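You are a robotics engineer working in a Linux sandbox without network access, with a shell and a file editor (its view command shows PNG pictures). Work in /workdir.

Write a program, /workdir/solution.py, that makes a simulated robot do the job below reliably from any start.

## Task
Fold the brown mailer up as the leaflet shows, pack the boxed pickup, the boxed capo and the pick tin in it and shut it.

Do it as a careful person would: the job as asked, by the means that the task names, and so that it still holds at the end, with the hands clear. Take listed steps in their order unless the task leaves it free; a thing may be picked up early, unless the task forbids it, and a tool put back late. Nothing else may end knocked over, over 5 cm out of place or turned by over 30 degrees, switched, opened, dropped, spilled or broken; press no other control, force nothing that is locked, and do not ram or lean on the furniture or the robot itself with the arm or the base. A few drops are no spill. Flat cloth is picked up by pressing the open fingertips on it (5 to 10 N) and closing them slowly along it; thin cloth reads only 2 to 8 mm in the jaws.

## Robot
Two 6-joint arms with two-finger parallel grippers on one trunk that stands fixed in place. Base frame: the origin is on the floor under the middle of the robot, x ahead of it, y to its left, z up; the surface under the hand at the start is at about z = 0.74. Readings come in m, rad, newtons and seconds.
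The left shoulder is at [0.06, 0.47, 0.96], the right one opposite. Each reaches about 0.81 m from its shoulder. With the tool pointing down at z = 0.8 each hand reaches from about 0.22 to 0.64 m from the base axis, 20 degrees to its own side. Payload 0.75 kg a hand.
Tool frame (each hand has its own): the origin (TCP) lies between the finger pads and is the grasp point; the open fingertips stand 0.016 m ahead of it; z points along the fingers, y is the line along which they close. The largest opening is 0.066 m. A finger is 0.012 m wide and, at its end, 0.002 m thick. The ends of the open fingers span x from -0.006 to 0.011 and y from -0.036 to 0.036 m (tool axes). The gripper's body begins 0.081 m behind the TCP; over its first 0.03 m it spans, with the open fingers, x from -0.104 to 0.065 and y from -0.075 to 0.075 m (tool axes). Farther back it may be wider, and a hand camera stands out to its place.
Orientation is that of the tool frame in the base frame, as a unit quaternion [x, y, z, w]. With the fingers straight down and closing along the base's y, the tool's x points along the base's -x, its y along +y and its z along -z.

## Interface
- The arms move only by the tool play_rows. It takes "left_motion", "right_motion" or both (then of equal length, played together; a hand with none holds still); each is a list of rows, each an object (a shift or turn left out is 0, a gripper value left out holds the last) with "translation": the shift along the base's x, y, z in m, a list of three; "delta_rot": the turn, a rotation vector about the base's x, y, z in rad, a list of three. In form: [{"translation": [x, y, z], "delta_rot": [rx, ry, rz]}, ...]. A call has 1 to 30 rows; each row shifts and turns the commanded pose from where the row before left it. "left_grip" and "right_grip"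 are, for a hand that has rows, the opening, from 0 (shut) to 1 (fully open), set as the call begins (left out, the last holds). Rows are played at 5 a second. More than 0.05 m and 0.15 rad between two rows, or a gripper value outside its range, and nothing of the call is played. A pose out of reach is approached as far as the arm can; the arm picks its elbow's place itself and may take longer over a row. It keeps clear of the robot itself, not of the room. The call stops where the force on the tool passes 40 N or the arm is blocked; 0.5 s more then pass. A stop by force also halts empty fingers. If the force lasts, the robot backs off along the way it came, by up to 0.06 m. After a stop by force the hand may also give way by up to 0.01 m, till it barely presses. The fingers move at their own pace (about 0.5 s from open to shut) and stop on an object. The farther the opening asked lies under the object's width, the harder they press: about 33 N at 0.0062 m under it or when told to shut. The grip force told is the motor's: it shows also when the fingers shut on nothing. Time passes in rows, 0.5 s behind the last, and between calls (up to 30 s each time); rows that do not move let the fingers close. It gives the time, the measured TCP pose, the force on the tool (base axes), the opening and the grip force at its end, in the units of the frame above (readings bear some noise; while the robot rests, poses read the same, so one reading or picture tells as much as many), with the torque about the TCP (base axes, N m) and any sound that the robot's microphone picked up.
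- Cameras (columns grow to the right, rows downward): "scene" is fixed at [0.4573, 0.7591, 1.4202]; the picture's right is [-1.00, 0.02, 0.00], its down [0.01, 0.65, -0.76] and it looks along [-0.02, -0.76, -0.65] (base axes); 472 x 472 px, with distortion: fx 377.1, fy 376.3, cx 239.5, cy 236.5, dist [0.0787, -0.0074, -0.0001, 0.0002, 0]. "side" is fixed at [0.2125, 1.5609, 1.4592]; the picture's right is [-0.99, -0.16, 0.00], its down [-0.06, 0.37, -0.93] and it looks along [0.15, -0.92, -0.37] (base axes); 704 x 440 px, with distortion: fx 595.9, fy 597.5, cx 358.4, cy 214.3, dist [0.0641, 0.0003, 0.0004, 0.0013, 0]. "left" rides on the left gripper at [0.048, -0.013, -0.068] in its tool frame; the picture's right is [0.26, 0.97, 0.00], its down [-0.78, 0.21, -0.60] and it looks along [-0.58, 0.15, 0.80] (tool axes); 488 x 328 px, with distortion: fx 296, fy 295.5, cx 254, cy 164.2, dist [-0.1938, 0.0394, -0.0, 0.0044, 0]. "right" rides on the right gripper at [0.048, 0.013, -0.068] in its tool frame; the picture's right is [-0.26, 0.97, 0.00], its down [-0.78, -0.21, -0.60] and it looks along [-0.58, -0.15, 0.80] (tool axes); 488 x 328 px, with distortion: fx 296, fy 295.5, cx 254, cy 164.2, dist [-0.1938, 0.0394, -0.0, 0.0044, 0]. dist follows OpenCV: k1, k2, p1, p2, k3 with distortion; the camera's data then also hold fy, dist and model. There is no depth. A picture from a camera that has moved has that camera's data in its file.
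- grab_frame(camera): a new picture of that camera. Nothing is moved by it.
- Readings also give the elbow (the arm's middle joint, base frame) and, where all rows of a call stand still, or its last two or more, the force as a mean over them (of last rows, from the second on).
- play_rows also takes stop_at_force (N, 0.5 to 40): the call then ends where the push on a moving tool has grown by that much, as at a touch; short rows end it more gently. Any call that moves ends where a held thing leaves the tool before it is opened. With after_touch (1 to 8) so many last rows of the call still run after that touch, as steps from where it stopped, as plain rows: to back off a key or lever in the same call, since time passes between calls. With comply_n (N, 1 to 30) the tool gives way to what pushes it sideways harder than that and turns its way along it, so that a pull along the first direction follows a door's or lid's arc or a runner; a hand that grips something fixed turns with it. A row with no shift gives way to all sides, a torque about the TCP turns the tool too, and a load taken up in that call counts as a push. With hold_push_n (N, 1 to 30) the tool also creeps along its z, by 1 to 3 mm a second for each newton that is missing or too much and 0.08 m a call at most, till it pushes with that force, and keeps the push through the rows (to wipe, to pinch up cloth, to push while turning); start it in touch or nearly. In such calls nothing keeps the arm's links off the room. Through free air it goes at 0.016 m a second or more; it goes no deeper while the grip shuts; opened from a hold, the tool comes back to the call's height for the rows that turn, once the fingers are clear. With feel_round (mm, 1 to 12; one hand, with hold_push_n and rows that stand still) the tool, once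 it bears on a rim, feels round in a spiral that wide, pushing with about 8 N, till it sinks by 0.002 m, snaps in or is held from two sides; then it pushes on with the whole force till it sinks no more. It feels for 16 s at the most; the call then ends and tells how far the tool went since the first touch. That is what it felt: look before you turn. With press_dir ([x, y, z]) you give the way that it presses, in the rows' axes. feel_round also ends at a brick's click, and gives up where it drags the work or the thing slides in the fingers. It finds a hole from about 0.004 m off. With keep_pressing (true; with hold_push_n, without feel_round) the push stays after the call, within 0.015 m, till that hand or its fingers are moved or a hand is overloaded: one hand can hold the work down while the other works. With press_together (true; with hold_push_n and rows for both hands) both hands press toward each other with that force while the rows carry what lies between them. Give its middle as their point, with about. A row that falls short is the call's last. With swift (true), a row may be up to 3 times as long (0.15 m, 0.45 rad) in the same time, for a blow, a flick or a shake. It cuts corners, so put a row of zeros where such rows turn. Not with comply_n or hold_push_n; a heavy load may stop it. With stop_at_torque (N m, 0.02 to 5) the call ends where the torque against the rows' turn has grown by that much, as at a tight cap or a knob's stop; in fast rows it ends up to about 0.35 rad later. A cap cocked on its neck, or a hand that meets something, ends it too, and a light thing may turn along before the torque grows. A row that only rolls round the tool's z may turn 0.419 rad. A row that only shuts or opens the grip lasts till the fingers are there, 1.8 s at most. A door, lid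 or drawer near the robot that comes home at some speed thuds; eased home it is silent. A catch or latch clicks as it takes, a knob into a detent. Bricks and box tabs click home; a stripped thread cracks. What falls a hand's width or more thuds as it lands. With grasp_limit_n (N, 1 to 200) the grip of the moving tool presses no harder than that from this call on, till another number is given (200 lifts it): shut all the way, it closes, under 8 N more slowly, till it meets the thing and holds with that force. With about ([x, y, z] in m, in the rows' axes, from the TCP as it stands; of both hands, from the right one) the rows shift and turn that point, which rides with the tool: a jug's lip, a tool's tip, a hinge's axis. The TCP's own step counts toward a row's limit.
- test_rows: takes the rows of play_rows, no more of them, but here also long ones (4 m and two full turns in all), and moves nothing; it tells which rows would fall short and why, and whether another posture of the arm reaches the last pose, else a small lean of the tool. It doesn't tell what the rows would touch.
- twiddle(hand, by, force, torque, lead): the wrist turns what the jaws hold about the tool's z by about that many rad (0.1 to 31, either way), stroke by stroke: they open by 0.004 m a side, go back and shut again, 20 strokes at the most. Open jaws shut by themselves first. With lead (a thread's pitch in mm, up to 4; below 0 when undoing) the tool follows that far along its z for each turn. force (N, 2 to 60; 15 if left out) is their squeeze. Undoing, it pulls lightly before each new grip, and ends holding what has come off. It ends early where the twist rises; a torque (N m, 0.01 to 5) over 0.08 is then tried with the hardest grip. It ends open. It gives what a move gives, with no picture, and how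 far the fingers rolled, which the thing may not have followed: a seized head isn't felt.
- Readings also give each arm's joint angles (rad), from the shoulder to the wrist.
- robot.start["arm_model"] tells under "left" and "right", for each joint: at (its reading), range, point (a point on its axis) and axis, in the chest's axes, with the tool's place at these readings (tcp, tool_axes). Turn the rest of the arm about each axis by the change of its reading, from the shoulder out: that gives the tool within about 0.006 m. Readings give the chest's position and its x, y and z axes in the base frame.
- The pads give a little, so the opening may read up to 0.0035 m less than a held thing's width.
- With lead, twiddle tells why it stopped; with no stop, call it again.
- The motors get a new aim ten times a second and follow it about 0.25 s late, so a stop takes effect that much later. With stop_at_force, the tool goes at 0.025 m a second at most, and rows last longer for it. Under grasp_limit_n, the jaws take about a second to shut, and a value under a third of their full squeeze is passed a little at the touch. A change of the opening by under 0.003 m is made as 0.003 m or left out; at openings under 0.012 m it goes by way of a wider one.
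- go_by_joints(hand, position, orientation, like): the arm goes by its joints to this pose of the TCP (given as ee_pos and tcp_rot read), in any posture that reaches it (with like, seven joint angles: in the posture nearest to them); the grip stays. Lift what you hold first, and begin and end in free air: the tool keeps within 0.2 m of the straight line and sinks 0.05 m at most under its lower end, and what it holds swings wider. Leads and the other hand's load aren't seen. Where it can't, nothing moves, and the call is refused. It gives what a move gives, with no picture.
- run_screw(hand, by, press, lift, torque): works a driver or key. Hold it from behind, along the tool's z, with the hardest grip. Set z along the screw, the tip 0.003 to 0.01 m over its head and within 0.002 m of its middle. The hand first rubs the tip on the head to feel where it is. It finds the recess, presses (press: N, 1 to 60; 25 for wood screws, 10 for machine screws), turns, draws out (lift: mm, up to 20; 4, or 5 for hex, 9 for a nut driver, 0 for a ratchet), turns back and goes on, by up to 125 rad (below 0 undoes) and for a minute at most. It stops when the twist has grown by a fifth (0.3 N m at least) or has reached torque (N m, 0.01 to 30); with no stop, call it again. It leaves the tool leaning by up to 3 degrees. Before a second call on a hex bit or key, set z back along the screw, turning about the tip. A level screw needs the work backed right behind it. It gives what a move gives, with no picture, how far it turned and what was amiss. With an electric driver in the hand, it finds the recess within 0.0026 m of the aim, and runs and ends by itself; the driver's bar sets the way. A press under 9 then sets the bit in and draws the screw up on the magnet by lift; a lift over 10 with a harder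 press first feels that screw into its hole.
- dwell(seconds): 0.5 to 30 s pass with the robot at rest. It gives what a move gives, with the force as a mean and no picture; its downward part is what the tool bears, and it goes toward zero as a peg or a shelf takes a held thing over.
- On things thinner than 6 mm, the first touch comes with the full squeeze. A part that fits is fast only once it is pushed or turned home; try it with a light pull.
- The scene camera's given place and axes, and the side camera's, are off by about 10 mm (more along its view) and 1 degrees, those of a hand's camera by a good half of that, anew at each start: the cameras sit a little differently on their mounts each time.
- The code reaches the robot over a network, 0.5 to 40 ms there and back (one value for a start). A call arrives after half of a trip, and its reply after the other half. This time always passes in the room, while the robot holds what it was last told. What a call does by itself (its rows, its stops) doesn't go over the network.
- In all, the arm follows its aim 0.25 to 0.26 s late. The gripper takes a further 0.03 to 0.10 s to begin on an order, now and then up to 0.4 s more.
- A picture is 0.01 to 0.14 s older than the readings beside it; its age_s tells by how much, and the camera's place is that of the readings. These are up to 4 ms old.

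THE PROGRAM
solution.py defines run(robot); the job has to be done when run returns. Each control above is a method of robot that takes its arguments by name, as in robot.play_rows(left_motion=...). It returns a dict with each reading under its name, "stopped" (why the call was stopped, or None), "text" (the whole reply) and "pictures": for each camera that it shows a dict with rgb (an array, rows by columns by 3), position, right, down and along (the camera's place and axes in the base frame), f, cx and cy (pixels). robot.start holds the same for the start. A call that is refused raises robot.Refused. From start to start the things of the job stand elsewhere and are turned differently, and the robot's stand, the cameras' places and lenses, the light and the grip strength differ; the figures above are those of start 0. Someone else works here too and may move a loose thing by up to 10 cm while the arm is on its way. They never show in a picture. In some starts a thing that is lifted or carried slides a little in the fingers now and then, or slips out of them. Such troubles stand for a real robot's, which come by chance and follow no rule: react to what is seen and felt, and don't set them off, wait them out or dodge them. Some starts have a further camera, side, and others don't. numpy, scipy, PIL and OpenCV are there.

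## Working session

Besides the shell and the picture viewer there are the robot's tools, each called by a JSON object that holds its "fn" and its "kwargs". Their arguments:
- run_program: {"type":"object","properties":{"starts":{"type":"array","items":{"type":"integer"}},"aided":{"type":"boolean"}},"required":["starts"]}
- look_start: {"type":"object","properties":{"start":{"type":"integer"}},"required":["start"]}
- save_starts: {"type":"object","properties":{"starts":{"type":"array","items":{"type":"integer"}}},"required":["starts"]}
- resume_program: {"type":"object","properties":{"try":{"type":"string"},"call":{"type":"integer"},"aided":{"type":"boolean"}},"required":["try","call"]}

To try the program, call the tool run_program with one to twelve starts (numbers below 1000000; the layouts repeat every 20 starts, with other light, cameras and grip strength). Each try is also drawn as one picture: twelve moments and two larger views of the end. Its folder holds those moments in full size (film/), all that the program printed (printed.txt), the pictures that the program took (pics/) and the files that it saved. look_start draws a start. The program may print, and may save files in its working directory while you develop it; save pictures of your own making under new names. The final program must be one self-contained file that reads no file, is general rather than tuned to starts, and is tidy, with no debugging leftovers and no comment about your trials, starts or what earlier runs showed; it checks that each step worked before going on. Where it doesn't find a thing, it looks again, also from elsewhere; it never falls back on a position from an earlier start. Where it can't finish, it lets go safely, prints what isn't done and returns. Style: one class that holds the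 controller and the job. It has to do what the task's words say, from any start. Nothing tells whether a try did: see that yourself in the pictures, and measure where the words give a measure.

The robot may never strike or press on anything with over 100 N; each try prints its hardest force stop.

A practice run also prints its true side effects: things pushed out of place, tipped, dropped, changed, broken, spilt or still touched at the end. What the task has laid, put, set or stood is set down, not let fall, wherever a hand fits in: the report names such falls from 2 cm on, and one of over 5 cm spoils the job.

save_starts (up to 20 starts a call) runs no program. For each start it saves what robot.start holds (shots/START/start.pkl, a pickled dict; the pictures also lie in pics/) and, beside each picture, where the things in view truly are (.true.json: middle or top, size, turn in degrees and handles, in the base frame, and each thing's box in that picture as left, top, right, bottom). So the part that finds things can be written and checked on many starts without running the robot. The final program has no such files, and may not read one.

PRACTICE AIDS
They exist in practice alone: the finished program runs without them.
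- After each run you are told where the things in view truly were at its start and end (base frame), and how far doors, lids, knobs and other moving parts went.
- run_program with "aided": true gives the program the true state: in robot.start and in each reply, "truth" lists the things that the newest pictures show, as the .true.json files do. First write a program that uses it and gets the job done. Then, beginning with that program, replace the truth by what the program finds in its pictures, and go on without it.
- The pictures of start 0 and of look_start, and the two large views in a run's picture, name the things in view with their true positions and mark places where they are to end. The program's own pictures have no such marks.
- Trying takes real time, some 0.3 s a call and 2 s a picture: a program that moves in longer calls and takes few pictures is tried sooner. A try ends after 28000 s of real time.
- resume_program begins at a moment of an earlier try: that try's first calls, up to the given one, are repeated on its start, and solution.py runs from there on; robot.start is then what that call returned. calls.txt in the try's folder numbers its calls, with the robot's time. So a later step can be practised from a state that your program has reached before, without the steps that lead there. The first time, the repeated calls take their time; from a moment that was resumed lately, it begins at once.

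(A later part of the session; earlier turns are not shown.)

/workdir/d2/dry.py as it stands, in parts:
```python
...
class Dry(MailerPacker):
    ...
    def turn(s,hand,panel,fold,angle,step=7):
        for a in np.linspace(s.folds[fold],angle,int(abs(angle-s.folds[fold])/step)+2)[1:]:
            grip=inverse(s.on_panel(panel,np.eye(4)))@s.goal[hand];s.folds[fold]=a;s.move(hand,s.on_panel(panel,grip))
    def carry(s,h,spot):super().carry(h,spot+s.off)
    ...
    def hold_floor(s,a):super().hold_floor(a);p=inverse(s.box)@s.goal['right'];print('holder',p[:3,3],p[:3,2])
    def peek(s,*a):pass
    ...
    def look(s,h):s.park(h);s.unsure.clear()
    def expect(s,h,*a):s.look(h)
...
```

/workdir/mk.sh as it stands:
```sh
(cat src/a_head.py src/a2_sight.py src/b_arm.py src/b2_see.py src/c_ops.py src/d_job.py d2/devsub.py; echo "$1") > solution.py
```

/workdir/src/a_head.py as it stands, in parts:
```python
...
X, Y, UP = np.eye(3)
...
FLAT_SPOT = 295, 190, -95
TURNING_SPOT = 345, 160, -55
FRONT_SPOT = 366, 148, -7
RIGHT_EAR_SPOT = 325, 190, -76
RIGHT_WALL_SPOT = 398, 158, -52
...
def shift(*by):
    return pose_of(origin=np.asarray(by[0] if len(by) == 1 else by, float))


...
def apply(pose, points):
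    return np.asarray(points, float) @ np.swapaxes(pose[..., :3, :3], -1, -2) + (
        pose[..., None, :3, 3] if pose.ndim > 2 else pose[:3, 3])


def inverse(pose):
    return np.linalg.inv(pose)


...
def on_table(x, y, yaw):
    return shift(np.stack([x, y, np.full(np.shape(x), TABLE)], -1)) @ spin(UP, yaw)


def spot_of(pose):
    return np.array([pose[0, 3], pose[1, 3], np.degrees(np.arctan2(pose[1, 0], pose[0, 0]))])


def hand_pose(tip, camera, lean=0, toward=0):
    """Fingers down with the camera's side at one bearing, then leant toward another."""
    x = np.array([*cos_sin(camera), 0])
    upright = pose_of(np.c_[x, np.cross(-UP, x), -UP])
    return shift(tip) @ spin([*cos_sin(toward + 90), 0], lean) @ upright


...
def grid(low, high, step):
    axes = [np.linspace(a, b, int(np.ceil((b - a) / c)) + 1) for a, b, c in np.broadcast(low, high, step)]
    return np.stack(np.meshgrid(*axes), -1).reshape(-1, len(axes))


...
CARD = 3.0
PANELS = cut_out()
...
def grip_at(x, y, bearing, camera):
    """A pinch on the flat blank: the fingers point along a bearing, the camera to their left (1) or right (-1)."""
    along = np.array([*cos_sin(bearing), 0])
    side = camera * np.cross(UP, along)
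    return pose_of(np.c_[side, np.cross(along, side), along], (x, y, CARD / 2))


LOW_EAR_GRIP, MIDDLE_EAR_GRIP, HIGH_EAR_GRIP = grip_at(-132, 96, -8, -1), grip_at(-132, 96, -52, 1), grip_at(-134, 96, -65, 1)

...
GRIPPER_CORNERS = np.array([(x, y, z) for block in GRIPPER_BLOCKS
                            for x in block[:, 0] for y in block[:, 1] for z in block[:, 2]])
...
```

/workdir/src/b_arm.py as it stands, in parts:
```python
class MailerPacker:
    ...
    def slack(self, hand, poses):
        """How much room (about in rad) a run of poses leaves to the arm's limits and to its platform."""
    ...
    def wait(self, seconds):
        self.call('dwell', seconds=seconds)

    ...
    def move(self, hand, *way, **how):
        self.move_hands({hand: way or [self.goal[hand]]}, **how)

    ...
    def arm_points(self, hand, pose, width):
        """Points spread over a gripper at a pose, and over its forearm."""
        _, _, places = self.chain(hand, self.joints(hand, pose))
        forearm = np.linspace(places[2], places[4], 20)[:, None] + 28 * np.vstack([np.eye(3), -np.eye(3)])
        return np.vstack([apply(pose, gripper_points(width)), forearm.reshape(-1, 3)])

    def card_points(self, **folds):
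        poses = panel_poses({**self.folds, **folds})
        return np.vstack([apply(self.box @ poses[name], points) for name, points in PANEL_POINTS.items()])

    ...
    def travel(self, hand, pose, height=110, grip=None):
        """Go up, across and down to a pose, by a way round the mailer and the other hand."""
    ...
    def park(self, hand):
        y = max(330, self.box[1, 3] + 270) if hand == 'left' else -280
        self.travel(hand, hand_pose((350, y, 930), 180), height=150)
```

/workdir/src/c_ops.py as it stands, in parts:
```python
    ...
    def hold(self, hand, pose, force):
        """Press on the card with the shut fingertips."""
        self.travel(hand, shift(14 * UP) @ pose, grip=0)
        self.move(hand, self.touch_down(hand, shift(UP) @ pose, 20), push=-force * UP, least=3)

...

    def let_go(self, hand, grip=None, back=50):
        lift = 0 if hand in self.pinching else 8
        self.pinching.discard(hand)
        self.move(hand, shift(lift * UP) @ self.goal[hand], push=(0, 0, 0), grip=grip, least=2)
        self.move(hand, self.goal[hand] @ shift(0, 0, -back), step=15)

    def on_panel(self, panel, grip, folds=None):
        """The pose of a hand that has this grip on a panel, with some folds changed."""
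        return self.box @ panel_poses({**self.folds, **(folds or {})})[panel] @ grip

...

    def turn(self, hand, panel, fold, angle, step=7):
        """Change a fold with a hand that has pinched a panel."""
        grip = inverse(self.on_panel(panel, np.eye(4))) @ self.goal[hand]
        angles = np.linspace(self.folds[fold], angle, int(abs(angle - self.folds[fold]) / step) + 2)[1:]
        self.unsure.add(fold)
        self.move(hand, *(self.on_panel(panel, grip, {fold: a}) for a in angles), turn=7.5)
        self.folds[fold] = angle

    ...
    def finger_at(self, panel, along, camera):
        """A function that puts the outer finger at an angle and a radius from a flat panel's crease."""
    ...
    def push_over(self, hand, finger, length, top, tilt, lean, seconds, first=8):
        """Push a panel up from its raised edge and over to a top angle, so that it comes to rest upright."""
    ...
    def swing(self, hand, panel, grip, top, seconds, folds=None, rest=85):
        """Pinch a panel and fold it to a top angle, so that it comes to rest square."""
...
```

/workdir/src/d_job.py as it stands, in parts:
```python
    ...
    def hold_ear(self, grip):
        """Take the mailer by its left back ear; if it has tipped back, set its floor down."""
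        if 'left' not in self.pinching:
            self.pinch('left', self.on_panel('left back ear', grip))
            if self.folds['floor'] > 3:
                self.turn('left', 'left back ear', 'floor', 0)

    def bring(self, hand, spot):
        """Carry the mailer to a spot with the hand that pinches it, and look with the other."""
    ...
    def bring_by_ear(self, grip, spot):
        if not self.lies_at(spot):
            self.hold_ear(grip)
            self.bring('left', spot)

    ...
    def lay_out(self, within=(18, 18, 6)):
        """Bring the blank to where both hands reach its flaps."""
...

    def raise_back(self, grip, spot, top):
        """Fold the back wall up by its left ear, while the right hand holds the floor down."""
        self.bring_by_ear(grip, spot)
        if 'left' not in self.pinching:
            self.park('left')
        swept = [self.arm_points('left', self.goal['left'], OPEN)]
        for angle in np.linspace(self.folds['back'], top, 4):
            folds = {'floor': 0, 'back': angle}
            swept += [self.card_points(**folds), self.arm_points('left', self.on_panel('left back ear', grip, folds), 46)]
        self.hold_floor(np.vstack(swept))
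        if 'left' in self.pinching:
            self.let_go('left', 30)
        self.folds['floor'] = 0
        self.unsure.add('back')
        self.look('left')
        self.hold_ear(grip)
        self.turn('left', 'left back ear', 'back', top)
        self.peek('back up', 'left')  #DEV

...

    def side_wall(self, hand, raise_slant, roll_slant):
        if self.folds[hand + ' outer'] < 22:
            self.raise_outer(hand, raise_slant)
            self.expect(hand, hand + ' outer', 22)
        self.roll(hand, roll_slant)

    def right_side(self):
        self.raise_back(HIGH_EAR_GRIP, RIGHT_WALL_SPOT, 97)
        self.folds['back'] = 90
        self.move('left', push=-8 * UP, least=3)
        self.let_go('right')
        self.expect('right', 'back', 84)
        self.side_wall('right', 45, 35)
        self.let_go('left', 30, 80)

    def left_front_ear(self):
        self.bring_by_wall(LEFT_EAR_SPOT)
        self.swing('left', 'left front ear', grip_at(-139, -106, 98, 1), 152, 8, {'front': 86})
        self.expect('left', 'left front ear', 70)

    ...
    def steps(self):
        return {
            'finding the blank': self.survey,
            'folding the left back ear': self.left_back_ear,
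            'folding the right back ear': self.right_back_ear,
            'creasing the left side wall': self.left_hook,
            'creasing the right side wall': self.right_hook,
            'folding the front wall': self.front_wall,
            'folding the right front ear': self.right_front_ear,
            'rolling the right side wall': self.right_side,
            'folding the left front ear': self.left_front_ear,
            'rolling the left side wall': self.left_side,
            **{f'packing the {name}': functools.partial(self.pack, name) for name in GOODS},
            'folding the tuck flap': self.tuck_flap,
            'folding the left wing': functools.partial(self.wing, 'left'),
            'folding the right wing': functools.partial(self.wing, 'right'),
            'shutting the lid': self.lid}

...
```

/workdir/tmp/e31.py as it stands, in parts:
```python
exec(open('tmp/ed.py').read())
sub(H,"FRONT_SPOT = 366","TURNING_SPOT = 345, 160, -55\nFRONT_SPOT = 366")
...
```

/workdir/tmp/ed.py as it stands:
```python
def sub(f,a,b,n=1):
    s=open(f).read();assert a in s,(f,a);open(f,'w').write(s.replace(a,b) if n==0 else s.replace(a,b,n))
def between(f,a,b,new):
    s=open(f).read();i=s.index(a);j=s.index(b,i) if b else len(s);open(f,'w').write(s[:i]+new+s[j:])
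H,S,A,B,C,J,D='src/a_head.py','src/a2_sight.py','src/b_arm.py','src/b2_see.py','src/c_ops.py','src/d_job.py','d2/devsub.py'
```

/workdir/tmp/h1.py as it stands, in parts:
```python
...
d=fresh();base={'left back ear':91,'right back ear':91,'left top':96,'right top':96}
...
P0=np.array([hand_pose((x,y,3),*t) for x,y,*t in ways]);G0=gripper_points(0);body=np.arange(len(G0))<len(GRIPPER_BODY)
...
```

```bash
cd /workdir; cat src/a2_sight.py; cat d2/devsub.py; cat d2/dry.py
```

```text
# Pictures.
def nudge(by):
    """A small shift (mm) and turn (rad)."""
    return pose_of(cv2.Rodrigues(np.array(by[3:6], float))[0], by[:3])


def camera_of(picture):
    rot = Rotation.from_matrix(np.c_[picture['right'], picture['down'], picture['along']]).as_matrix()
    return pose_of(rot, np.array(picture['position']) * 1000)


def project(picture, points):
    """The pixels of points that are given in the camera's axes."""
    x, y = np.moveaxis(points[..., :2] / np.maximum(points[..., 2:], 1), -1, 0)
    k1, k2, p1, p2, k3 = picture['dist']
    r = np.minimum(x * x + y * y, 2)
    grow = 1 + r * (k1 + r * (k2 + r * k3))
    return np.stack([picture['f'] * (x * grow + 2 * p1 * x * y + p2 * (r + 2 * x * x)) + picture['cx'],
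                     picture['fy'] * (y * grow + p1 * (r + 2 * y * y) + 2 * p2 * x * y) + picture['cy']], -1)


def sample(layer, pixels):
    """A map's values at pixels; NaN off the picture."""
    return map_coordinates(layer, [pixels[..., 1], pixels[..., 0]], order=1, cval=np.nan)


def in_frame(picture, pixels, margin=6):
    return ((pixels > margin) & (pixels < np.subtract(picture['rgb'].shape[1::-1], margin))).all(-1)


def disc(size):
    return cv2.getStructuringElement(cv2.MORPH_ELLIPSE, (size, size))


def warmth_of(rgb):
    """How much redder than blue each pixel is, which tells card from table; NaN on the black grippers."""
    red, green, blue = np.moveaxis(cv2.GaussianBlur(rgb.astype(np.float32), (0, 0), 0.8), -1, 0)
    total = red + green + blue
    light = np.percentile(total, 75)
    black = ((total < 0.42 * light) & (red - blue < 0.1 * total + 4)).astype(np.uint8)
    black = cv2.dilate(cv2.morphologyEx(black, cv2.MORPH_OPEN, np.ones((5, 5))), np.ones((5, 5)))
    return np.where(black, np.nan, (red - blue) / (total + 12))


def brightness_of(rgb):
    grey = cv2.GaussianBlur(rgb.astype(np.float32), (0, 0), 0.8).sum(-1)
    return np.minimum(grey / np.percentile(grey, 75), 1)


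def tint_of(rgb):
    """Each pixel's colour apart from its brightness, with light print taken out."""
    logs = np.log(cv2.morphologyEx(cv2.GaussianBlur(rgb.astype(np.float32), (0, 0), 0.6), cv2.MORPH_OPEN, disc(9)) + 4)
    return logs[..., ::2] - logs[..., 1:2]


def hulls_of(mask):
    """The convex outlines of a mask's patches, alone and together with their neighbours."""
    for gap in (5, 25):
        count, groups = cv2.connectedComponents(cv2.dilate(mask, disc(gap)))
        for group in range(1, count):
            pixels = cv2.findNonZero(np.uint8(groups == group) * mask)
            hull = cv2.convexHull(pixels)
            if 400 < cv2.contourArea(hull) < len(pixels) * 7:
                yield hull


def sides_of(outline):
    """The corners of a convex outline, its sides and their outward normals."""
    corners = cv2.convexHull(np.array(outline, np.float32))[:, 0].astype(float)
    sides = np.roll(corners, -1, 0) - corners
    return corners, sides, unit(sides[:, ::-1] * (1, -1))


def rim_points():
    """Points along the sides of all panels: their panel's number, their place and their outward direction."""
    found = [(number, (*(corner + part * side), CARD / 2), (*normal, 0))
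             for number, sides in enumerate(PANEL_SIDES) for corner, side, normal in zip(*sides)
             for count in [int(np.hypot(*side) / 5)] for part in (np.arange(count) + 0.5) / max(count, 1)]
    return [np.array(column) for column in zip(*found)]


PANEL_SIDES = [sides_of(panel[3]) for panel in PANELS.values()]
RIM_PANEL, RIM_POINT, RIM_OUTWARD = rim_points()


def on_card(poses, rays, within=np.inf):
    """Which rays from the origin meet one of the panels at these poses, within a part of their length."""
    met = np.zeros(rays.shape[:-1], bool)
    for pose, (corners, _, normals) in zip(poses, PANEL_SIDES):
        eye, ways = -pose[:3, 3] @ pose[:3, :3], rays @ pose[:3, :3]
        far = (CARD / 2 - eye[2]) / (ways[..., 2:] + 1e-12)
        inside = (eye + far * ways)[..., :2] @ normals.T < (corners * normals).sum(1) + 1
        met |= inside.all(-1) & (far[..., 0] > 0) & (far[..., 0] < within)
    return met


def placed(poses, panels, points):
    return np.einsum('nij,nj->ni', poses[panels, :3, :3], points) + poses[panels, :3, 3]


def skyline(poses):
    """The points at which panels at these poses stand out against what is behind them, seen from the origin.

    Gives each one's panel, its place on that panel, and the directions along the edge and away from it.
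    """
    rot, rays = poses[RIM_PANEL, :3, :3], placed(poses, RIM_PANEL, RIM_POINT)
    outward = np.einsum('nij,nj->ni', rot, RIM_OUTWARD)
    along = np.cross(outward, rot[:, :, 2])
    out = unit(np.cross(along, rays))
    out *= np.sign((out * outward).sum(1))[:, None]
    points = RIM_POINT + np.sign((out * rot[:, :, 2]).sum(1))[:, None] * UP * CARD / 2
    rays = unit(placed(poses, RIM_PANEL, points))
    keep = (abs((along * rays).sum(1)) < 0.97) & ~on_card(poses, rays + np.multiply.outer((0.007, 0.02), out)).any(0)
    return RIM_PANEL[keep], points[keep], along[keep], out[keep]


def finger_edges():
    """The same for the open fingers as their camera sees them; they count as one more panel."""
    found = []
    for side in (-1, 1):
        for start, way, length, out in (((-3.5, 32.8, 0), (-0.349, 0.095, -1), 34, (-1, -1, 0)),
                                        ((6.25, 34.95, 0), (0.209, 0.419, -1), 34, (1, 0, 1)),
                                        ((-3.5, 32.8, 0), (1, 0, 0), 9.5, (0, -1, 1))):
            found += [np.array([np.add(start, np.multiply(way, step)), way, out]) * (1, side, 1)
                      for step in np.arange(1.5, length - 1, 0.7)]
    return np.full(len(found), len(PANELS)), *np.swapaxes(found, 0, 1)


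def unhidden(rays, blockers):
    depth = blockers @ unit(rays).T
    return ~(((blockers ** 2).sum(1)[:, None] - depth ** 2 < 100) & (depth > 30) & (depth < np.linalg.norm(rays, axis=1))).any(0)


def find_edges(warmth, pixels, normals, reach):
    """How far along each normal the card ends (NaN where it does not), and whether the place can be seen at all."""
    steps = np.arange(-reach - 4, reach + 5)
    lines = sample(warmth, pixels[:, None] + steps[:, None] * normals[:, None])
    drop = np.nan_to_num(lines[:, :-6] + lines[:, 1:-5] + 2 * lines[:, 2:-4] - 2 * lines[:, 4:-2] - lines[:, 5:-1] - lines[:, 6:]) / 4
    before, peak, after = drop[:, :-2], drop[:, 1:-1], drop[:, 2:]
    scores = np.minimum(peak, 0.1) * (peak >= np.maximum(before, after)) * (peak > 0.045) / (1 + (steps[4:-4] / reach) ** 2)
    best = np.arange(len(lines)), scores.argmax(1)
    fine = (before - after)[best] / np.minimum(2 * (before + after - 2 * peak)[best], -1e-9)
    return np.where(scores[best] > 0, steps[4:-4][best[1]] + fine, np.nan), ~np.isnan(lines[:, reach:reach + 9]).any(1)


def mostly(agreed, least):
    return len(agreed) >= least and agreed.mean() > 0.7


import time, glob, pickle, sys, traceback
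np.set_printoptions(precision=1, suppress=True, linewidth=200)
SHORT = {'front wall': 'front', 'back wall': 'back', 'lid': 'lid', 'tuck flap': 'tuck'}
for _s in HANDS:
    SHORT.update({f'{_s} {a}': f'{_s} {b}' for a, b in (('front ear', 'front ear'), ('back ear', 'back ear'), ('lid wing', 'wing'),
                  ('outer wall', 'outer'), ('wall top', 'top'), ('inner wall', 'inner'))})
def brief(n): return ''.join(w[0] for w in n.split()).upper() if ' ' in n else n[0].upper()
class Dev(MailerPacker):
    def begin(s):
        s.log = []; s.n = 0; s.truth = {}; s.now = {}; s.line = []; s.take(s.robot.start)
    def take(s, r):
        for t in r.get('truth') or []:
            s.truth[t['name']] = t
            if 'now' in t and t['name'][13:] in SHORT: s.now[SHORT[t['name'][13:]]] = t['now']
    def call(s, control, **k):
        r = super().call(control, **k); s.n += 1; s.take(r)
        e = {a: b for a, b in r.items() if a not in ('pictures', 'text')}
        e.update(control=control, goal=dict(s.goal), box=s.box, folds=dict(s.folds), n=s.n, errors=dict(s.errors), sent=dict(s.sent), where=[f.name for f in traceback.extract_stack()[:-1] if 'solution' in f.filename][1:])
        if control == 'grab_frame': e['pic'] = (k['camera'], r['pictures'][k['camera']])
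        for w in ('click', 'thud', 'crack'):
            if w in r.get('text', ''): print('SOUND', s.n, [l for l in r['text'].split('\n') if w in l][0][-90:])
        s.log.append(e); return r
    gauge = np.eye(4)
    def true_box(s, g=1):
        m = s.truth.get('brown mailer')
        if not m: return s.box
        return (s.gauge if g else np.eye(4)) @ on_table(m['centre'][0] * 1000, m['centre'][1] * 1000, m['yaw'])
    def trace(s, hand):
        p = apply(inverse(s.box), s.tip(hand)[:3, 3]); s.line.append(f'{p[2]:.1f}/{s.width(hand):.0f}')
    def peek(s, tag, *cams):
        if s.line: print('   ', ' '.join(s.line[i] for i in range(len(s.line)) if i % 3 == 0 or i == len(s.line) - 1)); s.line = []
        old = getattr(s, 'old', {})
        for c in cams:
            s.call('grab_frame', camera=c); s.log[-1]['tag'] = tag
        m = s.truth.get('brown mailer', {'tilt': 0}); d = spot_of(inverse(s.box) @ s.true_box())
        t = ' '.join(f'{brief(k)}={v:.0f}' for k, v in s.now.items() if abs(v - old.get(k, 0)) > 1.5)
        s.old = dict(s.now)
        h = ''.join(f" w{s.width(c):.1f} e{(s.box[:3,:3].T @ (s.tip(c) - s.goal[c])[:3, 3]).round()}" for c in cams if c in HANDS)
        print(f"{s.n} {tag}: box{d.round()}{' tilt%d' % m['tilt'] if m['tilt'] else ''} {t}{h}")
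    def locate(s, tag='at', *cams):
        s.peek(tag, *(cams or ['scene'])); s.box = s.true_box(); s.folds.update(s.now)
    def true_spot(s): return spot_of(s.true_box()) if 'brown mailer' in s.truth else np.zeros(3)
    def noted(s, views, found, unsure=()):
        v = views[-1]; st = found[0] if found else s.belief()
        s.log[-1].setdefault('noted', []).append(dict(belief=s.belief(), state={k: x for k, x in st.items() if isinstance(k, str)}, shake=st.get(v['key']), ok=bool(found), n=len(views), unsure=unsure, arm=v['arm'].astype(np.float32), now=dict(s.now), true=s.true_spot()))
        if not found: print(s.n, 'LOST', v['hand'], len(views), s.true_spot() - st['spot']); return
        a = s.agreement([v], st); d = found[1]
        print(f"{s.n} look {v['hand'][0]}{len(views)} {len(a)}:{a.mean():.2f} e{st['spot'] - s.true_spot()} d{d['spot'].max():.1f}", ' '.join(f"{brief(p)}={st[p][0]:.0f}({s.now.get(p, 0):.0f})~{d[p][0]:.0f}" for p in PANELS if p in d and (p in unsure or abs(st[p][0] - s.now.get(p, 0)) > 6)))
    def noted_good(s, view, name, found):
        t = s.truth.get(name); s.log[-1]['good'] = name, found
        if t and found:
            off, pose, size = min(found, key=lambda one: one[0]); e = spot_of(inverse(s.gauge) @ pose) - (t['centre'][0] * 1000, t['centre'][1] * 1000, t['yaw']); e[2] = (e[2] + 90) % 180 - 90
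            print(s.n, 'good', name, len(found), f'off {off:.1f} z {pose[2, 3]:.0f}', size, 'e', e)
        elif t: print(s.n, 'no fit', name, 'in box', spot_of(inverse(s.true_box(0)) @ on_table(t['centre'][0] * 1000, t['centre'][1] * 1000, t['yaw'])), t['centre'][2], t['tilt'])
    def calibrated(s, views, fingers, state, doubt, shakes):
        k = np.r_[[57.3] * 6, 1, 1, 1, [57.3] * 3]
        s.gauge = on_table(*state['spot']) @ inverse(s.true_box(0))
        print('CAL', state['spot'] - spot_of(s.true_box(0)), 'shakes', np.round(shakes).astype(int), 'agree', min(s.agreement([v], state).mean() for v in views).round(2), [f'{len(a)}:{a.mean():.2f}' for v in fingers for a in [s.agreement([v], state)]])
        for v in fingers: print('   ', v['hand'], state[v['hand']] * k)
    def troubled(s, e):
        for p in (print, say): p('TROUBLE', s.n, e, [f.name for f in traceback.extract_tb(e.__traceback__)][1:5])
        s.peek('trouble', 'scene', 'left', 'right')
    def check(s, name):
        s.wait(.5)
        pickle.dump({k: v for k, v in s.__dict__.items() if k not in ('robot', 'log')}, open(f'ck_{name}.pkl', 'wb'))
        print('CHECK', name, s.n, f"t={s.reading['clock']:.0f}", spot_of(s.box).round(), ' '.join(f'{brief(k)}={v:.0f}' for k, v in s.now.items() if abs(v) > 1.5))
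def run(robot):
    global print, say
    out = open('out.txt', 'w'); say = print; print = functools.partial(say, file=out, flush=True)
    d = Dev.__new__(Dev); todo = None; ck = RESUME and pickle.load(open(glob.glob(f'/workdir/runs/{RESUME[0]}*/ck_{RESUME[1]}.pkl')[0], 'rb'))
    if ck:
        d.__dict__.update(dict(unsure=set(), picked_at=None)); d.__dict__.update(ck); d.robot = robot; d.log = []; robot.start = dict(robot.start, pictures=d.start0['pictures'])
    else:
        d.__init__(robot); d.begin(); d.start0 = robot.start
        for h in HANDS: d.go_home(h)
    done = ''
    try:
        for i, (what, step) in enumerate(d.steps().items()):
            if (ck and i <= RESUME[1]) or i > UNTIL: continue
            if not d.succeeds(what, step): return
            d.check(i); done = what
        if UNTIL > 15: d.clear_hands(); d.peek('end', 'scene')
    finally:
        say('last done:', done, f'cpu {time.process_time():.0f}')
        pickle.dump(dict(log=d.log, mount=d.mount, start=d.start0), open('log.pkl', 'wb'))
RESUME = None; UNTIL = 99; TRIES = 3
"""dry run of the job: reach slack, hand-hand and hand-card clearance.  args: [from to] [dx dy dyaw]"""
import sys,pickle,json,glob,numpy as np,traceback,cv2,collections
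sys.path.insert(0,'/workdir/d2')
from vl import *
import vl
vl.G['BEYOND_REACH']=-99
def grid6(a,b,c,d,e,f,s=9):
    return np.stack(np.meshgrid(*[np.linspace(p,q,max(2,int(abs(q-p)/s)+1)) for p,q in((a,b),(c,d),(e,f))]),-1).reshape(-1,3)
_C={}
def parts(w):
    w=round(w/2)*2
    if w not in _C:
        P={}
        for g,n in((1,'f+'),(-1,'f-')):
            P[n]=np.vstack([grid6(-3.5-26.5*min(1,d/64),8.5+18.5*min(1,d/64),g*w/2,g*(w/2+2+min(d,64)*.3),16-d,16-d) for d in np.arange(0,91,6)])
        P['rail']=grid6(-25,25,-76,76,-75,-102);P['cam']=grid6(38,62,-34,34,-68,-92);P['house']=grid6(-115,-25,-30,30,-90,-137);P['wrist']=grid6(-30,30,-35,35,-102,-230,14)
        _C[w]=(np.vstack(list(P.values()))-[2.5,0,16],np.array([k for k,v in P.items() for _ in v]))
    return _C[w]
def edges(o):
    o=cv2.convexHull(np.array(o,np.float32))[:,0].astype(float);d=np.roll(o,-1,0)-o;n=unit(np.c_[d[:,1],-d[:,0]]);return n,(n*o).sum(1)
ED={k:edges(v[3]) for k,v in PANELS.items()}
def clear(folds,pose,w,lim=10,skip=()):
    P,N=parts(w);P=apply(pose,P);out={}
    for n,T in panel_poses(folds).items():
        if n is None or n in skip or (abs(T-np.eye(4)).max()<.02):continue
        Q=apply(inverse(T),P);d=np.hypot(np.maximum(0,(Q[:,:2]@ED[n][0].T-ED[n][1]).max(1)),np.maximum(0,abs(Q[:,2]-1.5)-1.5));i=d.argmin()
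        if d[i]<lim:out[N[i]+':'+brief(n)]=round(d[i])
    m=np.char.str_len(N)>2;i=P[m,2].argmin()
    if P[m][i,2]<lim:out[N[m][i]+':table']=round(P[m][i,2])
    return out
def apart(a,wa,b,wb):
    (P,N),(Q,M)=parts(wa),parts(wb);d,i=cKDTree(apply(a,P)).query(apply(b,Q));j=d.argmin();return round(d[j]),str(N[i[j]]),str(M[j])
SKIP=('move','move_hands','play','order','<dictcomp>','<module>','succeeds')
class Dry(MailerPacker):
    rec=[];w={'left':66,'right':66};n=0;line=[];now={};off=np.zeros(3);watch=None
    def call(s,control,**k):s.n+=1;return {'stopped':None}
    def go_home(s,h):s.goal[h]=s.sent[h]=hand_pose((330,-300*SIDE[h],950),180);s.push[h]=np.zeros(3)
    def tip(s,h):return s.goal[h]
    def width(s,h):return s.w[h]
    def touch_down(s,h,pose,within=0):s.move(h,pose);return pose
    def move_hands(s,ways,**k):
        if k.get('grip') is not None:
            for h in ways:s.w[h]=54 if (k.get('squeeze') or 200)<5 and k['grip']>10 else 42 if k.get('squeeze')==14 else max(k['grip'],1)
        super().move_hands(ways,**k)
    def order(s,h,pose,push):
        s.goal[h],s.push[h]=pose,push;st=[f.name for f in traceback.extract_stack() if f.filename=='<string>' and f.name not in SKIP]
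        s.rec.append(dict(tag='/'.join(st[:3])+('~' if 'travel' in st else ''),h=h,goal=dict(s.goal),w=dict(s.w),box=s.box,folds=dict(s.folds)));return pose
    def turn(s,hand,panel,fold,angle,step=7):
        for a in np.linspace(s.folds[fold],angle,int(abs(angle-s.folds[fold])/step)+2)[1:]:
            grip=inverse(s.on_panel(panel,np.eye(4)))@s.goal[hand];s.folds[fold]=a;s.move(hand,s.on_panel(panel,grip))
    def carry(s,h,spot):super().carry(h,spot+s.off)
    def lies_at(s,spot,within=0):return (abs(spot_of(s.box)-spot-s.off)<1).all()
    def latch(s,h,p):s.move(h,p,shift(-8*UP)@p,grip=9);s.pinching.add(h)
    def hold_floor(s,a):super().hold_floor(a);p=inverse(s.box)@s.goal['right'];print('holder',p[:3,3],p[:3,2])
    def peek(s,*a):pass
    def noted_good(s,*a):pass
    def look(s,h):s.park(h);s.unsure.clear()
    def expect(s,h,*a):s.look(h)
    def survey(s):s.box=on_table(*FLAT_SPOT+s.off)
    def pack(s,name):
        if not s.lies_at(PACK_SPOT):s.bring_by_wall(PACK_SPOT);s.let_go('right',30,70)
        s.park('left');s.w['right']=GOODS[name][0][1];s.place(name,GOODS[name][0])
def fresh(n=13):
    class R:start=pickle.load(open(f'/workdir/shots/{n}/start.pkl','rb'));Refused=KeyError
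    d=Dry(R);d.reading=dict(d.reading)
    for h in HANDS:d.go_home(h)
    return d
def report(d,rec,every=2,full=True):
    S=collections.OrderedDict()
    for r in rec:S.setdefault((r['tag'],r['h']),[]).append(r)
    for (tag,h),R in S.items():
        sl=d.slack(h,np.array([r['goal'][h] for r in R])[:,None]).min();ap=(99,);cl={}
        for r in (R[::every]+R[-1:])*full:
            a,b=r['goal']['left'],r['goal']['right']
            if np.linalg.norm((a-b)[:3,3])<380:ap=min(ap,apart(a,r['w']['left'],b,r['w']['right']))
            if not tag.endswith(('carry','drag','slide')):
              for k,v in clear(r['folds'],inverse(r['box'])@r['goal'][h],r['w'][h]).items():
                if k[0]!='f' or '~' in tag:cl[k]=min(v,cl.get(k,99))
        if sl<(.03 if full else 0) or ap[0]<25 or cl:print(tag,h[0],f'slack {sl:.2f}' if sl<.03 else '',ap if ap[0]<25 else '',' '.join(f'{k}={v}' for k,v in cl.items()))
if __name__=='__main__':
    d=fresh();A=[int(a) for a in sys.argv[1:]];d.off=np.array(A[2:] or [0,0,0])
    for i,(what,step) in enumerate(d.steps().items()):
        if A and i>A[1]:break
        d.rec=[];step()
        if not A or i>=A[0]:report(d,d.rec,full=not A[2:])
    print('calls',d.n)
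```

```bash
cd /workdir; cat tmp/h1.py; echo ------; cat tmp/h4.py; echo -----; cat d2/vl.py | head -20
```

```text
import sys;sys.path.insert(0,'/workdir/d2')
from dry import *
d=fresh();base={'left back ear':91,'right back ear':91,'left top':96,'right top':96}
F={'front':80,'left front ear':-10,'right front ear':-10}
ways=grid((0,-15,0,0,0),(60,45,345,50,345),(20,20,15,10,15))
P0=np.array([hand_pose((x,y,3),*t) for x,y,*t in ways]);G0=gripper_points(0);body=np.arange(len(G0))<len(GRIPPER_BODY)
ok0=apply(P0,GRIPPER_CORNERS)[...,2].min(1)>15
def ex(name,spot,folds,grip,a,b):
    d.box=on_table(*spot);d.folds.update(dict.fromkeys(PANELS,0));d.folds.update(folds)
    C=np.vstack([d.card_points(back=x) for x in np.linspace(a,b,5)]);C=C[C[:,2]>752]
    LP=np.array([d.on_panel('left back ear',grip,{'back':x}) for x in np.linspace(a,b,6)])
    A=np.vstack([d.arm_points('left',p,46) for p in LP])
    P=d.box@P0;sl=d.slack('right',np.stack([P,P@shift(0,0,-40)],1));i=np.flatnonzero((sl>.03)&ok0)
    Q=apply(P[i],G0);dc=cKDTree(C).query(Q,distance_upper_bound=30)[0];da=np.minimum(cKDTree(A).query(Q,distance_upper_bound=45)[0].min(1),45)
    dc=np.minimum(np.minimum(dc[:,body].min(1),dc[:,~body].min(1)+8),30)
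    sc=np.minimum(dc*1.5,da)+40*np.minimum(sl[i],.15)
    print(name,spot,a,b,'lslack %.2f'%d.slack('left',LP),len(i))
    for k in np.argsort(-sc)[:3]:print('    ',ways[i[k]],'card %.0f arm %.0f slack %.2f'%(dc[k],da[k],sl[i[k]]))
if __name__=='__main__':
  ex('A',FLAT_SPOT,base,LOW_EAR_GRIP,0,30)
  ex('A2',FRONT_SPOT,base,LOW_EAR_GRIP,0,30)
  ex('B',FRONT_SPOT,{**base,**F},MIDDLE_EAR_GRIP,8,75)
  ex('B',FRONT_SPOT,{**base,**F},MIDDLE_EAR_GRIP,8,62)
  ex('Blow',FRONT_SPOT,{**base,**F},LOW_EAR_GRIP,8,62)
  ex('C',RIGHT_WALL_SPOT,{**base,**F,'right front ear':88},HIGH_EAR_GRIP,35,97)
------
import sys;sys.path.insert(0,'/workdir/tmp')
import h1
from h1 import *
g=grip_at(-128,86,-44,-1)
h1.ways=grid((20,-40,0,0,270),(80,-20,345,40,420),(20,10,15,10,15));h1.P0=np.array([hand_pose((x,y,3),*t) for x,y,*t in h1.ways]);h1.ok0=apply(h1.P0,GRIPPER_CORNERS)[...,2].min(1)>15
ex('A',FLAT_SPOT,base,g,0,80)
ex('A',np.add(FLAT_SPOT,(15,15,5)),base,g,0,80)
ex('A',np.add(FLAT_SPOT,(-15,15,-5)),base,g,0,80)
d.folds.update(dict.fromkeys(PANELS,0));d.folds.update(base);d.box=on_table(*FRONT_SPOT);d.folds['back']=44
for x0 in (62,):
 for cam in (-90,):
  f=d.finger_at('front',(x0,0),cam);d.goal['right']=f(2.5,59,42);d.rec.clear();d.w['right']=36
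  d.push_over('right',f,69.1,160,42,42,15);RP=np.array([r['goal']['right'] for r in d.rec]);print(x0,'rslack',d.slack('right',RP), d.joints('right',RP).min(0),d.joints('right',RP).max(0))
  A=np.vstack([apply(p,gripper_points(36)) for p in RP[::3]])
  C=np.vstack([d.card_points(front=a,back=b) for a in range(0,165,15) for b in(36,50)]);C=C[C[:,2]>752]
  ways=grid((-70,22,0,0,0),(-40,30,345,30,345),(10,4,15,5,15))
  P=d.box@np.array([hand_pose((x,y,3),*t) for x,y,*t in ways]);s=d.slack('left',np.stack([P,shift(0,0,40)@P],1));i=np.flatnonzero((s>.08)&(apply(P,GRIPPER_CORNERS)[...,2].min(1)>755))
  Q=apply(P[i],G0);dc=cKDTree(C).query(Q,distance_upper_bound=30)[0];da=np.minimum(cKDTree(A).query(Q,distance_upper_bound=45)[0].min(1),45)
  dc=np.minimum(np.minimum(dc[:,body].min(1),dc[:,~body].min(1)+8),30);sc=np.minimum(dc*1.6,da)+20*np.minimum(s[i],.15)-ways[i,1]*.2+ways[i,0]*.03
  for k in np.argsort(-sc)[:6]:print('    ',ways[i[k]],'card %.0f arm %.0f slack %.2f'%(dc[k],da[k],s[i[k]]))
-----
import sys,pickle,glob,numpy as np,time
G={};exec(''.join(open(f).read() for f in sorted(glob.glob('/workdir/src/*.py'),key=lambda f:(f.split('/')[-1][0],f.split('/')[-1][1]!='_',f))),G);globals().update(G)
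np.set_printoptions(precision=1,suppress=True,linewidth=200)
def brief(n): return ''.join(w[0] for w in n.split()).upper() if ' ' in n else n[0].upper()
def load(run):
    D=pickle.load(open(sorted(glob.glob(f'/workdir/runs/{run}*'))[0]+'/log.pkl','rb'))
    class R:start=D['start']
    P=MailerPacker(R);P.mount=D['mount'];P.noted=lambda *a:None;return P,D['log']
def restore(P,L,i):
    """view of log entry i, with P set to the moment before it"""
    l=L[i];h,p=l['pic'];P.reading=[e for e in L[:i] if 'left_ee_pos' in e][-1];P.errors=l['errors'];P.goal=l['goal'];P.box=l['box'];P.folds=dict(l['folds'])
    P.call=lambda *a,**k:{'pictures':{h:p}};v=P.snap(h);v['n']=l['n'];v['noted']=l.get('noted',[]);return v
def pics(L):return [i for i,l in enumerate(L) if 'pic' in l and l['pic'][0] in HANDS]
def at(P,L,n):return restore(P,L,[i for i in pics(L) if L[i]['n']>=n][0])
def state_of(v):
    N=v['noted'][-1];st=dict(N['state'])
    if N['shake'] is not None:st[v['key']]=N['shake']
    return st
def draw(P,v,st,txt='',k=1):
    im=cv2.resize(np.ascontiguousarray(v['rgb'][...,::-1]),None,fx=k,fy=k,interpolation=cv2.INTER_CUBIC)
```

```bash
cd /workdir; cat > tmp/h5.py <<'E'
import sys;sys.path.insert(0,'/workdir/tmp')
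import h1
from h1 import *
g=grip_at(-128,86,-44,-1)
ways=grid((60,-35,0,0,0),(145,5,330,40,330),(17,20,30,10,30));P0=np.array([hand_pose((x,y,3),*t) for x,y,*t in ways]);ok=apply(P0,GRIPPER_CORNERS)[...,2].min(1)>15
S=np.full(len(ways),99.);I=[]
for off in ((0,0,0),(-15,15,-5),(15,15,5),(-15,-15,5)):
    d.box=on_table(*np.add(FLAT_SPOT,off));d.folds.update(dict.fromkeys(PANELS,0));d.folds.update(base)
    C=np.vstack([d.card_points(back=x) for x in np.linspace(0,82,6)]);C=C[C[:,2]>752]
    LP=np.array([d.on_panel('left back ear',g,{'back':x}) for x in np.linspace(0,82,6)]);print('lslack',d.slack('left',LP))
    A=np.vstack([d.arm_points('left',p,46) for p in LP])
    P=d.box@P0;sl=d.slack('right',np.stack([P,P@shift(0,0,-40)],1));ok&=sl>0;i=np.flatnonzero(ok)
    Q=apply(P[i],G0);dc=cKDTree(C).query(Q,distance_upper_bound=30)[0];da=np.minimum(cKDTree(A).query(Q,distance_upper_bound=45)[0].min(1),45)
    dc=np.minimum(np.minimum(dc[:,body].min(1),dc[:,~body].min(1)+8),30)
    sc=np.minimum(dc*1.5,da)+100*np.minimum(sl[i],.12);S[~ok]=-99;S[i]=np.minimum(S[i],sc)
    T=np.zeros((len(ways),3));T[i]=np.c_[dc,da,sl[i]*100];I.append(T)
for k in np.argsort(-S)[:12]:print(ways[k],[t[k].round().tolist() for t in I])
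E
python3 tmp/h5.py
```

```text
lslack 0.1646171897098786
lslack 0.12137067060546614
lslack 0.20465426288955968
lslack 0.05465426288955968
[145.   5. 270.  30.  30.] [[9.0, 45.0, 25.0], [9.0, 45.0, 9.0], [9.0, 45.0, 26.0], [9.0, 45.0, 27.0]]
[145.   5.  30.  40.  30.] [[11.0, 45.0, 21.0], [11.0, 45.0, 5.0], [11.0, 45.0, 26.0], [11.0, 45.0, 23.0]]
[128.   5. 270.  40.  30.] [[5.0, 45.0, 28.0], [5.0, 45.0, 12.0], [5.0, 45.0, 21.0], [5.0, 45.0, 30.0]]
[128. -15.  90.   0. 210.] [[12.0, 45.0, 2.0], [12.0, 45.0, 2.0], [12.0, 45.0, 2.0], [12.0, 45.0, 2.0]]
[128. -15.  90.   0.  90.] [[12.0, 45.0, 2.0], [12.0, 45.0, 2.0], [12.0, 45.0, 2.0], [12.0, 45.0, 2.0]]
[128. -15.  90.   0. 270.] [[12.0, 45.0, 2.0], [12.0, 45.0, 2.0], [12.0, 45.0, 2.0], [12.0, 45.0, 2.0]]
[128. -15.  90.   0. 330.] [[12.0, 45.0, 2.0], [12.0, 45.0, 2.0], [12.0, 45.0, 2.0], [12.0, 45.0, 2.0]]
[128. -15.  90.   0.   0.] [[12.0, 45.0, 2.0], [12.0, 45.0, 2.0], [12.0, 45.0, 2.0], [12.0, 45.0, 2.0]]
[128. -15.  90.   0. 150.] [[12.0, 45.0, 2.0], [12.0, 45.0, 2.0], [12.0, 45.0, 2.0], [12.0, 45.0, 2.0]]
[128. -15.  90.   0. 240.] [[12.0, 45.0, 2.0], [12.0, 45.0, 2.0], [12.0, 45.0, 2.0], [12.0, 45.0, 2.0]]
[128. -15.  90.   0.  60.] [[12.0, 45.0, 2.0], [12.0, 45.0, 2.0], [12.0, 45.0, 2.0], [12.0, 45.0, 2.0]]
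[128. -15.  90.   0. 300.] [[12.0, 45.0, 2.0], [12.0, 45.0, 2.0], [12.0, 45.0, 2.0], [12.0, 45.0, 2.0]]
```

```bash
cd /workdir; cat > tmp/e1.py <<'E'
exec(open('tmp/ed.py').read())
between(C,"    def hold_floor(","    def let_go(","")
sub(C,"def turn(self, hand, panel, fold, angle, step=7):","def turn(self, hand, panel, fold, angle, step=7):")
between(J,"    def raise_back(","    def side_wall(",'''    def raise_back(self, grip, top):
        """Fold the back wall up by its left ear. Bearing down on it keeps the blank from sliding along instead."""
        self.hold_ear(grip)
        self.move('left', push=-8 * UP, least=2)
        self.turn('left', 'left back ear', 'back', top, step=4)
        self.peek('back up', 'left')  #DEV

    def back_wall(self):
        self.lay_out()
        self.park('right')
        self.raise_back(MIDDLE_EAR_GRIP, 78)
        self.wait(4)
        self.move('left', push=(0, 0, 0), least=2)
        self.turn('left', 'left back ear', 'back', 44)
        self.let_go('left', 30)
        self.unsure.add('floor')
        self.expect('left', 'back', 33)

    def front_wall(self):
        finger, first = self.finger_at('front', (62, 0), -90), max(self.folds['front'] - 25, 0)
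        if spot_of(self.box)[2] < TURNING_SPOT[2] - 10:
            self.park('right')
            self.hold_ear(MIDDLE_EAR_GRIP)
            self.carry('left', np.array(TURNING_SPOT))
        self.hold_ear(MIDDLE_EAR_GRIP)
        self.bring('left', FRONT_SPOT)
        if self.folds['front'] < 10:
            self.turn('left', 'left back ear', 'floor', 7)
        self.travel('right', finger(first + 5, 95, 42, 56), grip=56)
        self.move('right', finger(first + 2, 85, 42, 56), finger(first + 2.5, 59, 42, 56), step=5)
        self.peek('under', 'right')  #DEV
        self.turn('left', 'left back ear', 'floor', 0)
        self.let_go('left', 30)
        self.hold('left', self.box @ hand_pose((-70, 26, CARD), 0, 10, 15), 13)
        self.unsure.add('front')
        self.move('right', finger(first + 2.5, 59, 42), grip=36, least=3)
        self.push_over('right', finger, 69.1, 160, 42, 42, 15, first + 8)
        self.folds.update({'front': 80, 'left front ear': -12, 'right front ear': -12})
        self.expect('right', 'front', 65)
        self.let_go('left')

    def right_front_ear(self):
        self.park('right')
        self.hold_ear(MIDDLE_EAR_GRIP)
        self.bring('left', RIGHT_EAR_SPOT)
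        self.swing('right', 'right front ear', grip_at(139, -106, 80, 1), 152, 8, {'front': 84})
        self.expect('right', 'right front ear', 70)

''')
between(J,"    def right_side(","    def left_front_ear(",'''    def right_side(self):
        self.bring_by_ear(MIDDLE_EAR_GRIP, RIGHT_WALL_SPOT)
        if 'left' in self.pinching:
            self.let_go('left', 30)
            self.unsure |= {'floor', 'back'}
            self.look('right')
        self.raise_back(HIGH_EAR_GRIP, 97)
        self.folds['back'] = 90
        self.expect('right', 'back', 84)
        self.side_wall('right', 45, 35)
        self.let_go('left', 30, 80)

''')
sub(J,"            'folding the front wall'","            'creasing the back wall': self.back_wall,\n            'folding the front wall'")
sub(H,"grip_at(-132, 96, -52, 1)","grip_at(-133, 74, -46, -1)")
sub(D,"UNTIL > 15","UNTIL > 16")
sub('d2/dry.py',"    def hold_floor(s,a):super().hold_floor(a);p=inverse(s.box)@s.goal['right'];print('holder',p[:3,3],p[:3,2])\n","")
E
python3 tmp/e1.py; time python3 d2/dry.py 5 8
```

```text
front_wall/hold/travel~ l   f-:LBE=9
right_side/let_go l slack 0.01  
right_side/raise_back l slack 0.02  
right_side/side_wall/roll r   cam:F=3
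calls 375
real	0m3.334s
user	0m3.469s
sys	0m0.048s
```

```bash
cd /workdir; python3 d2/dry.py 0 17 | head -40; sh mk.sh; python3 -c "import ast;ast.parse(open('solution.py').read())"; (for i in $(seq 1 200); do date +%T; top -b -n1 | sed -n '3,4p;8,11p' | cut -c1-100; sleep 60; done > tmp/top.log 2>&1 &)
```

```text
front_wall/hold/travel~ l   f-:LBE=9
right_side/let_go l slack 0.01  
right_side/raise_back l slack 0.02  
right_side/side_wall/roll r   cam:F=3
left_front_ear/bring_by_wall/bring r   cam:F=0 house:L=0 house:T=0 cam:RFE=0 house:RW=0
left_front_ear/swing l slack -0.04  
left_side/bring_by_wall/bring r   house:L=0 house:T=0 cam:RFE=0 cam:F=0 house:RW=0
left_side/side_wall/roll l slack 0.02  house:T=8 house:L=8 house:LW=8
left_side/let_go l   house:L=8 house:LW=8
left_side/let_go r   cam:F=2 cam:RFE=4 cam:RO=1 cam:RT=6 cam:RI=6
tuck_flap/bring_by_wall/bring r   rail:L=0 house:T=0 house:L=0 house:RW=0
tuck_flap/steady/hold_front~ r   f+:F=9
wing/fold_wing/travel~ l   f-:LW=10
wing/fold_wing l   rail:LW=0
wing/fold_wing/travel~ r   f+:RW=10
wing/fold_wing r   rail:RW=0
calls 626
```

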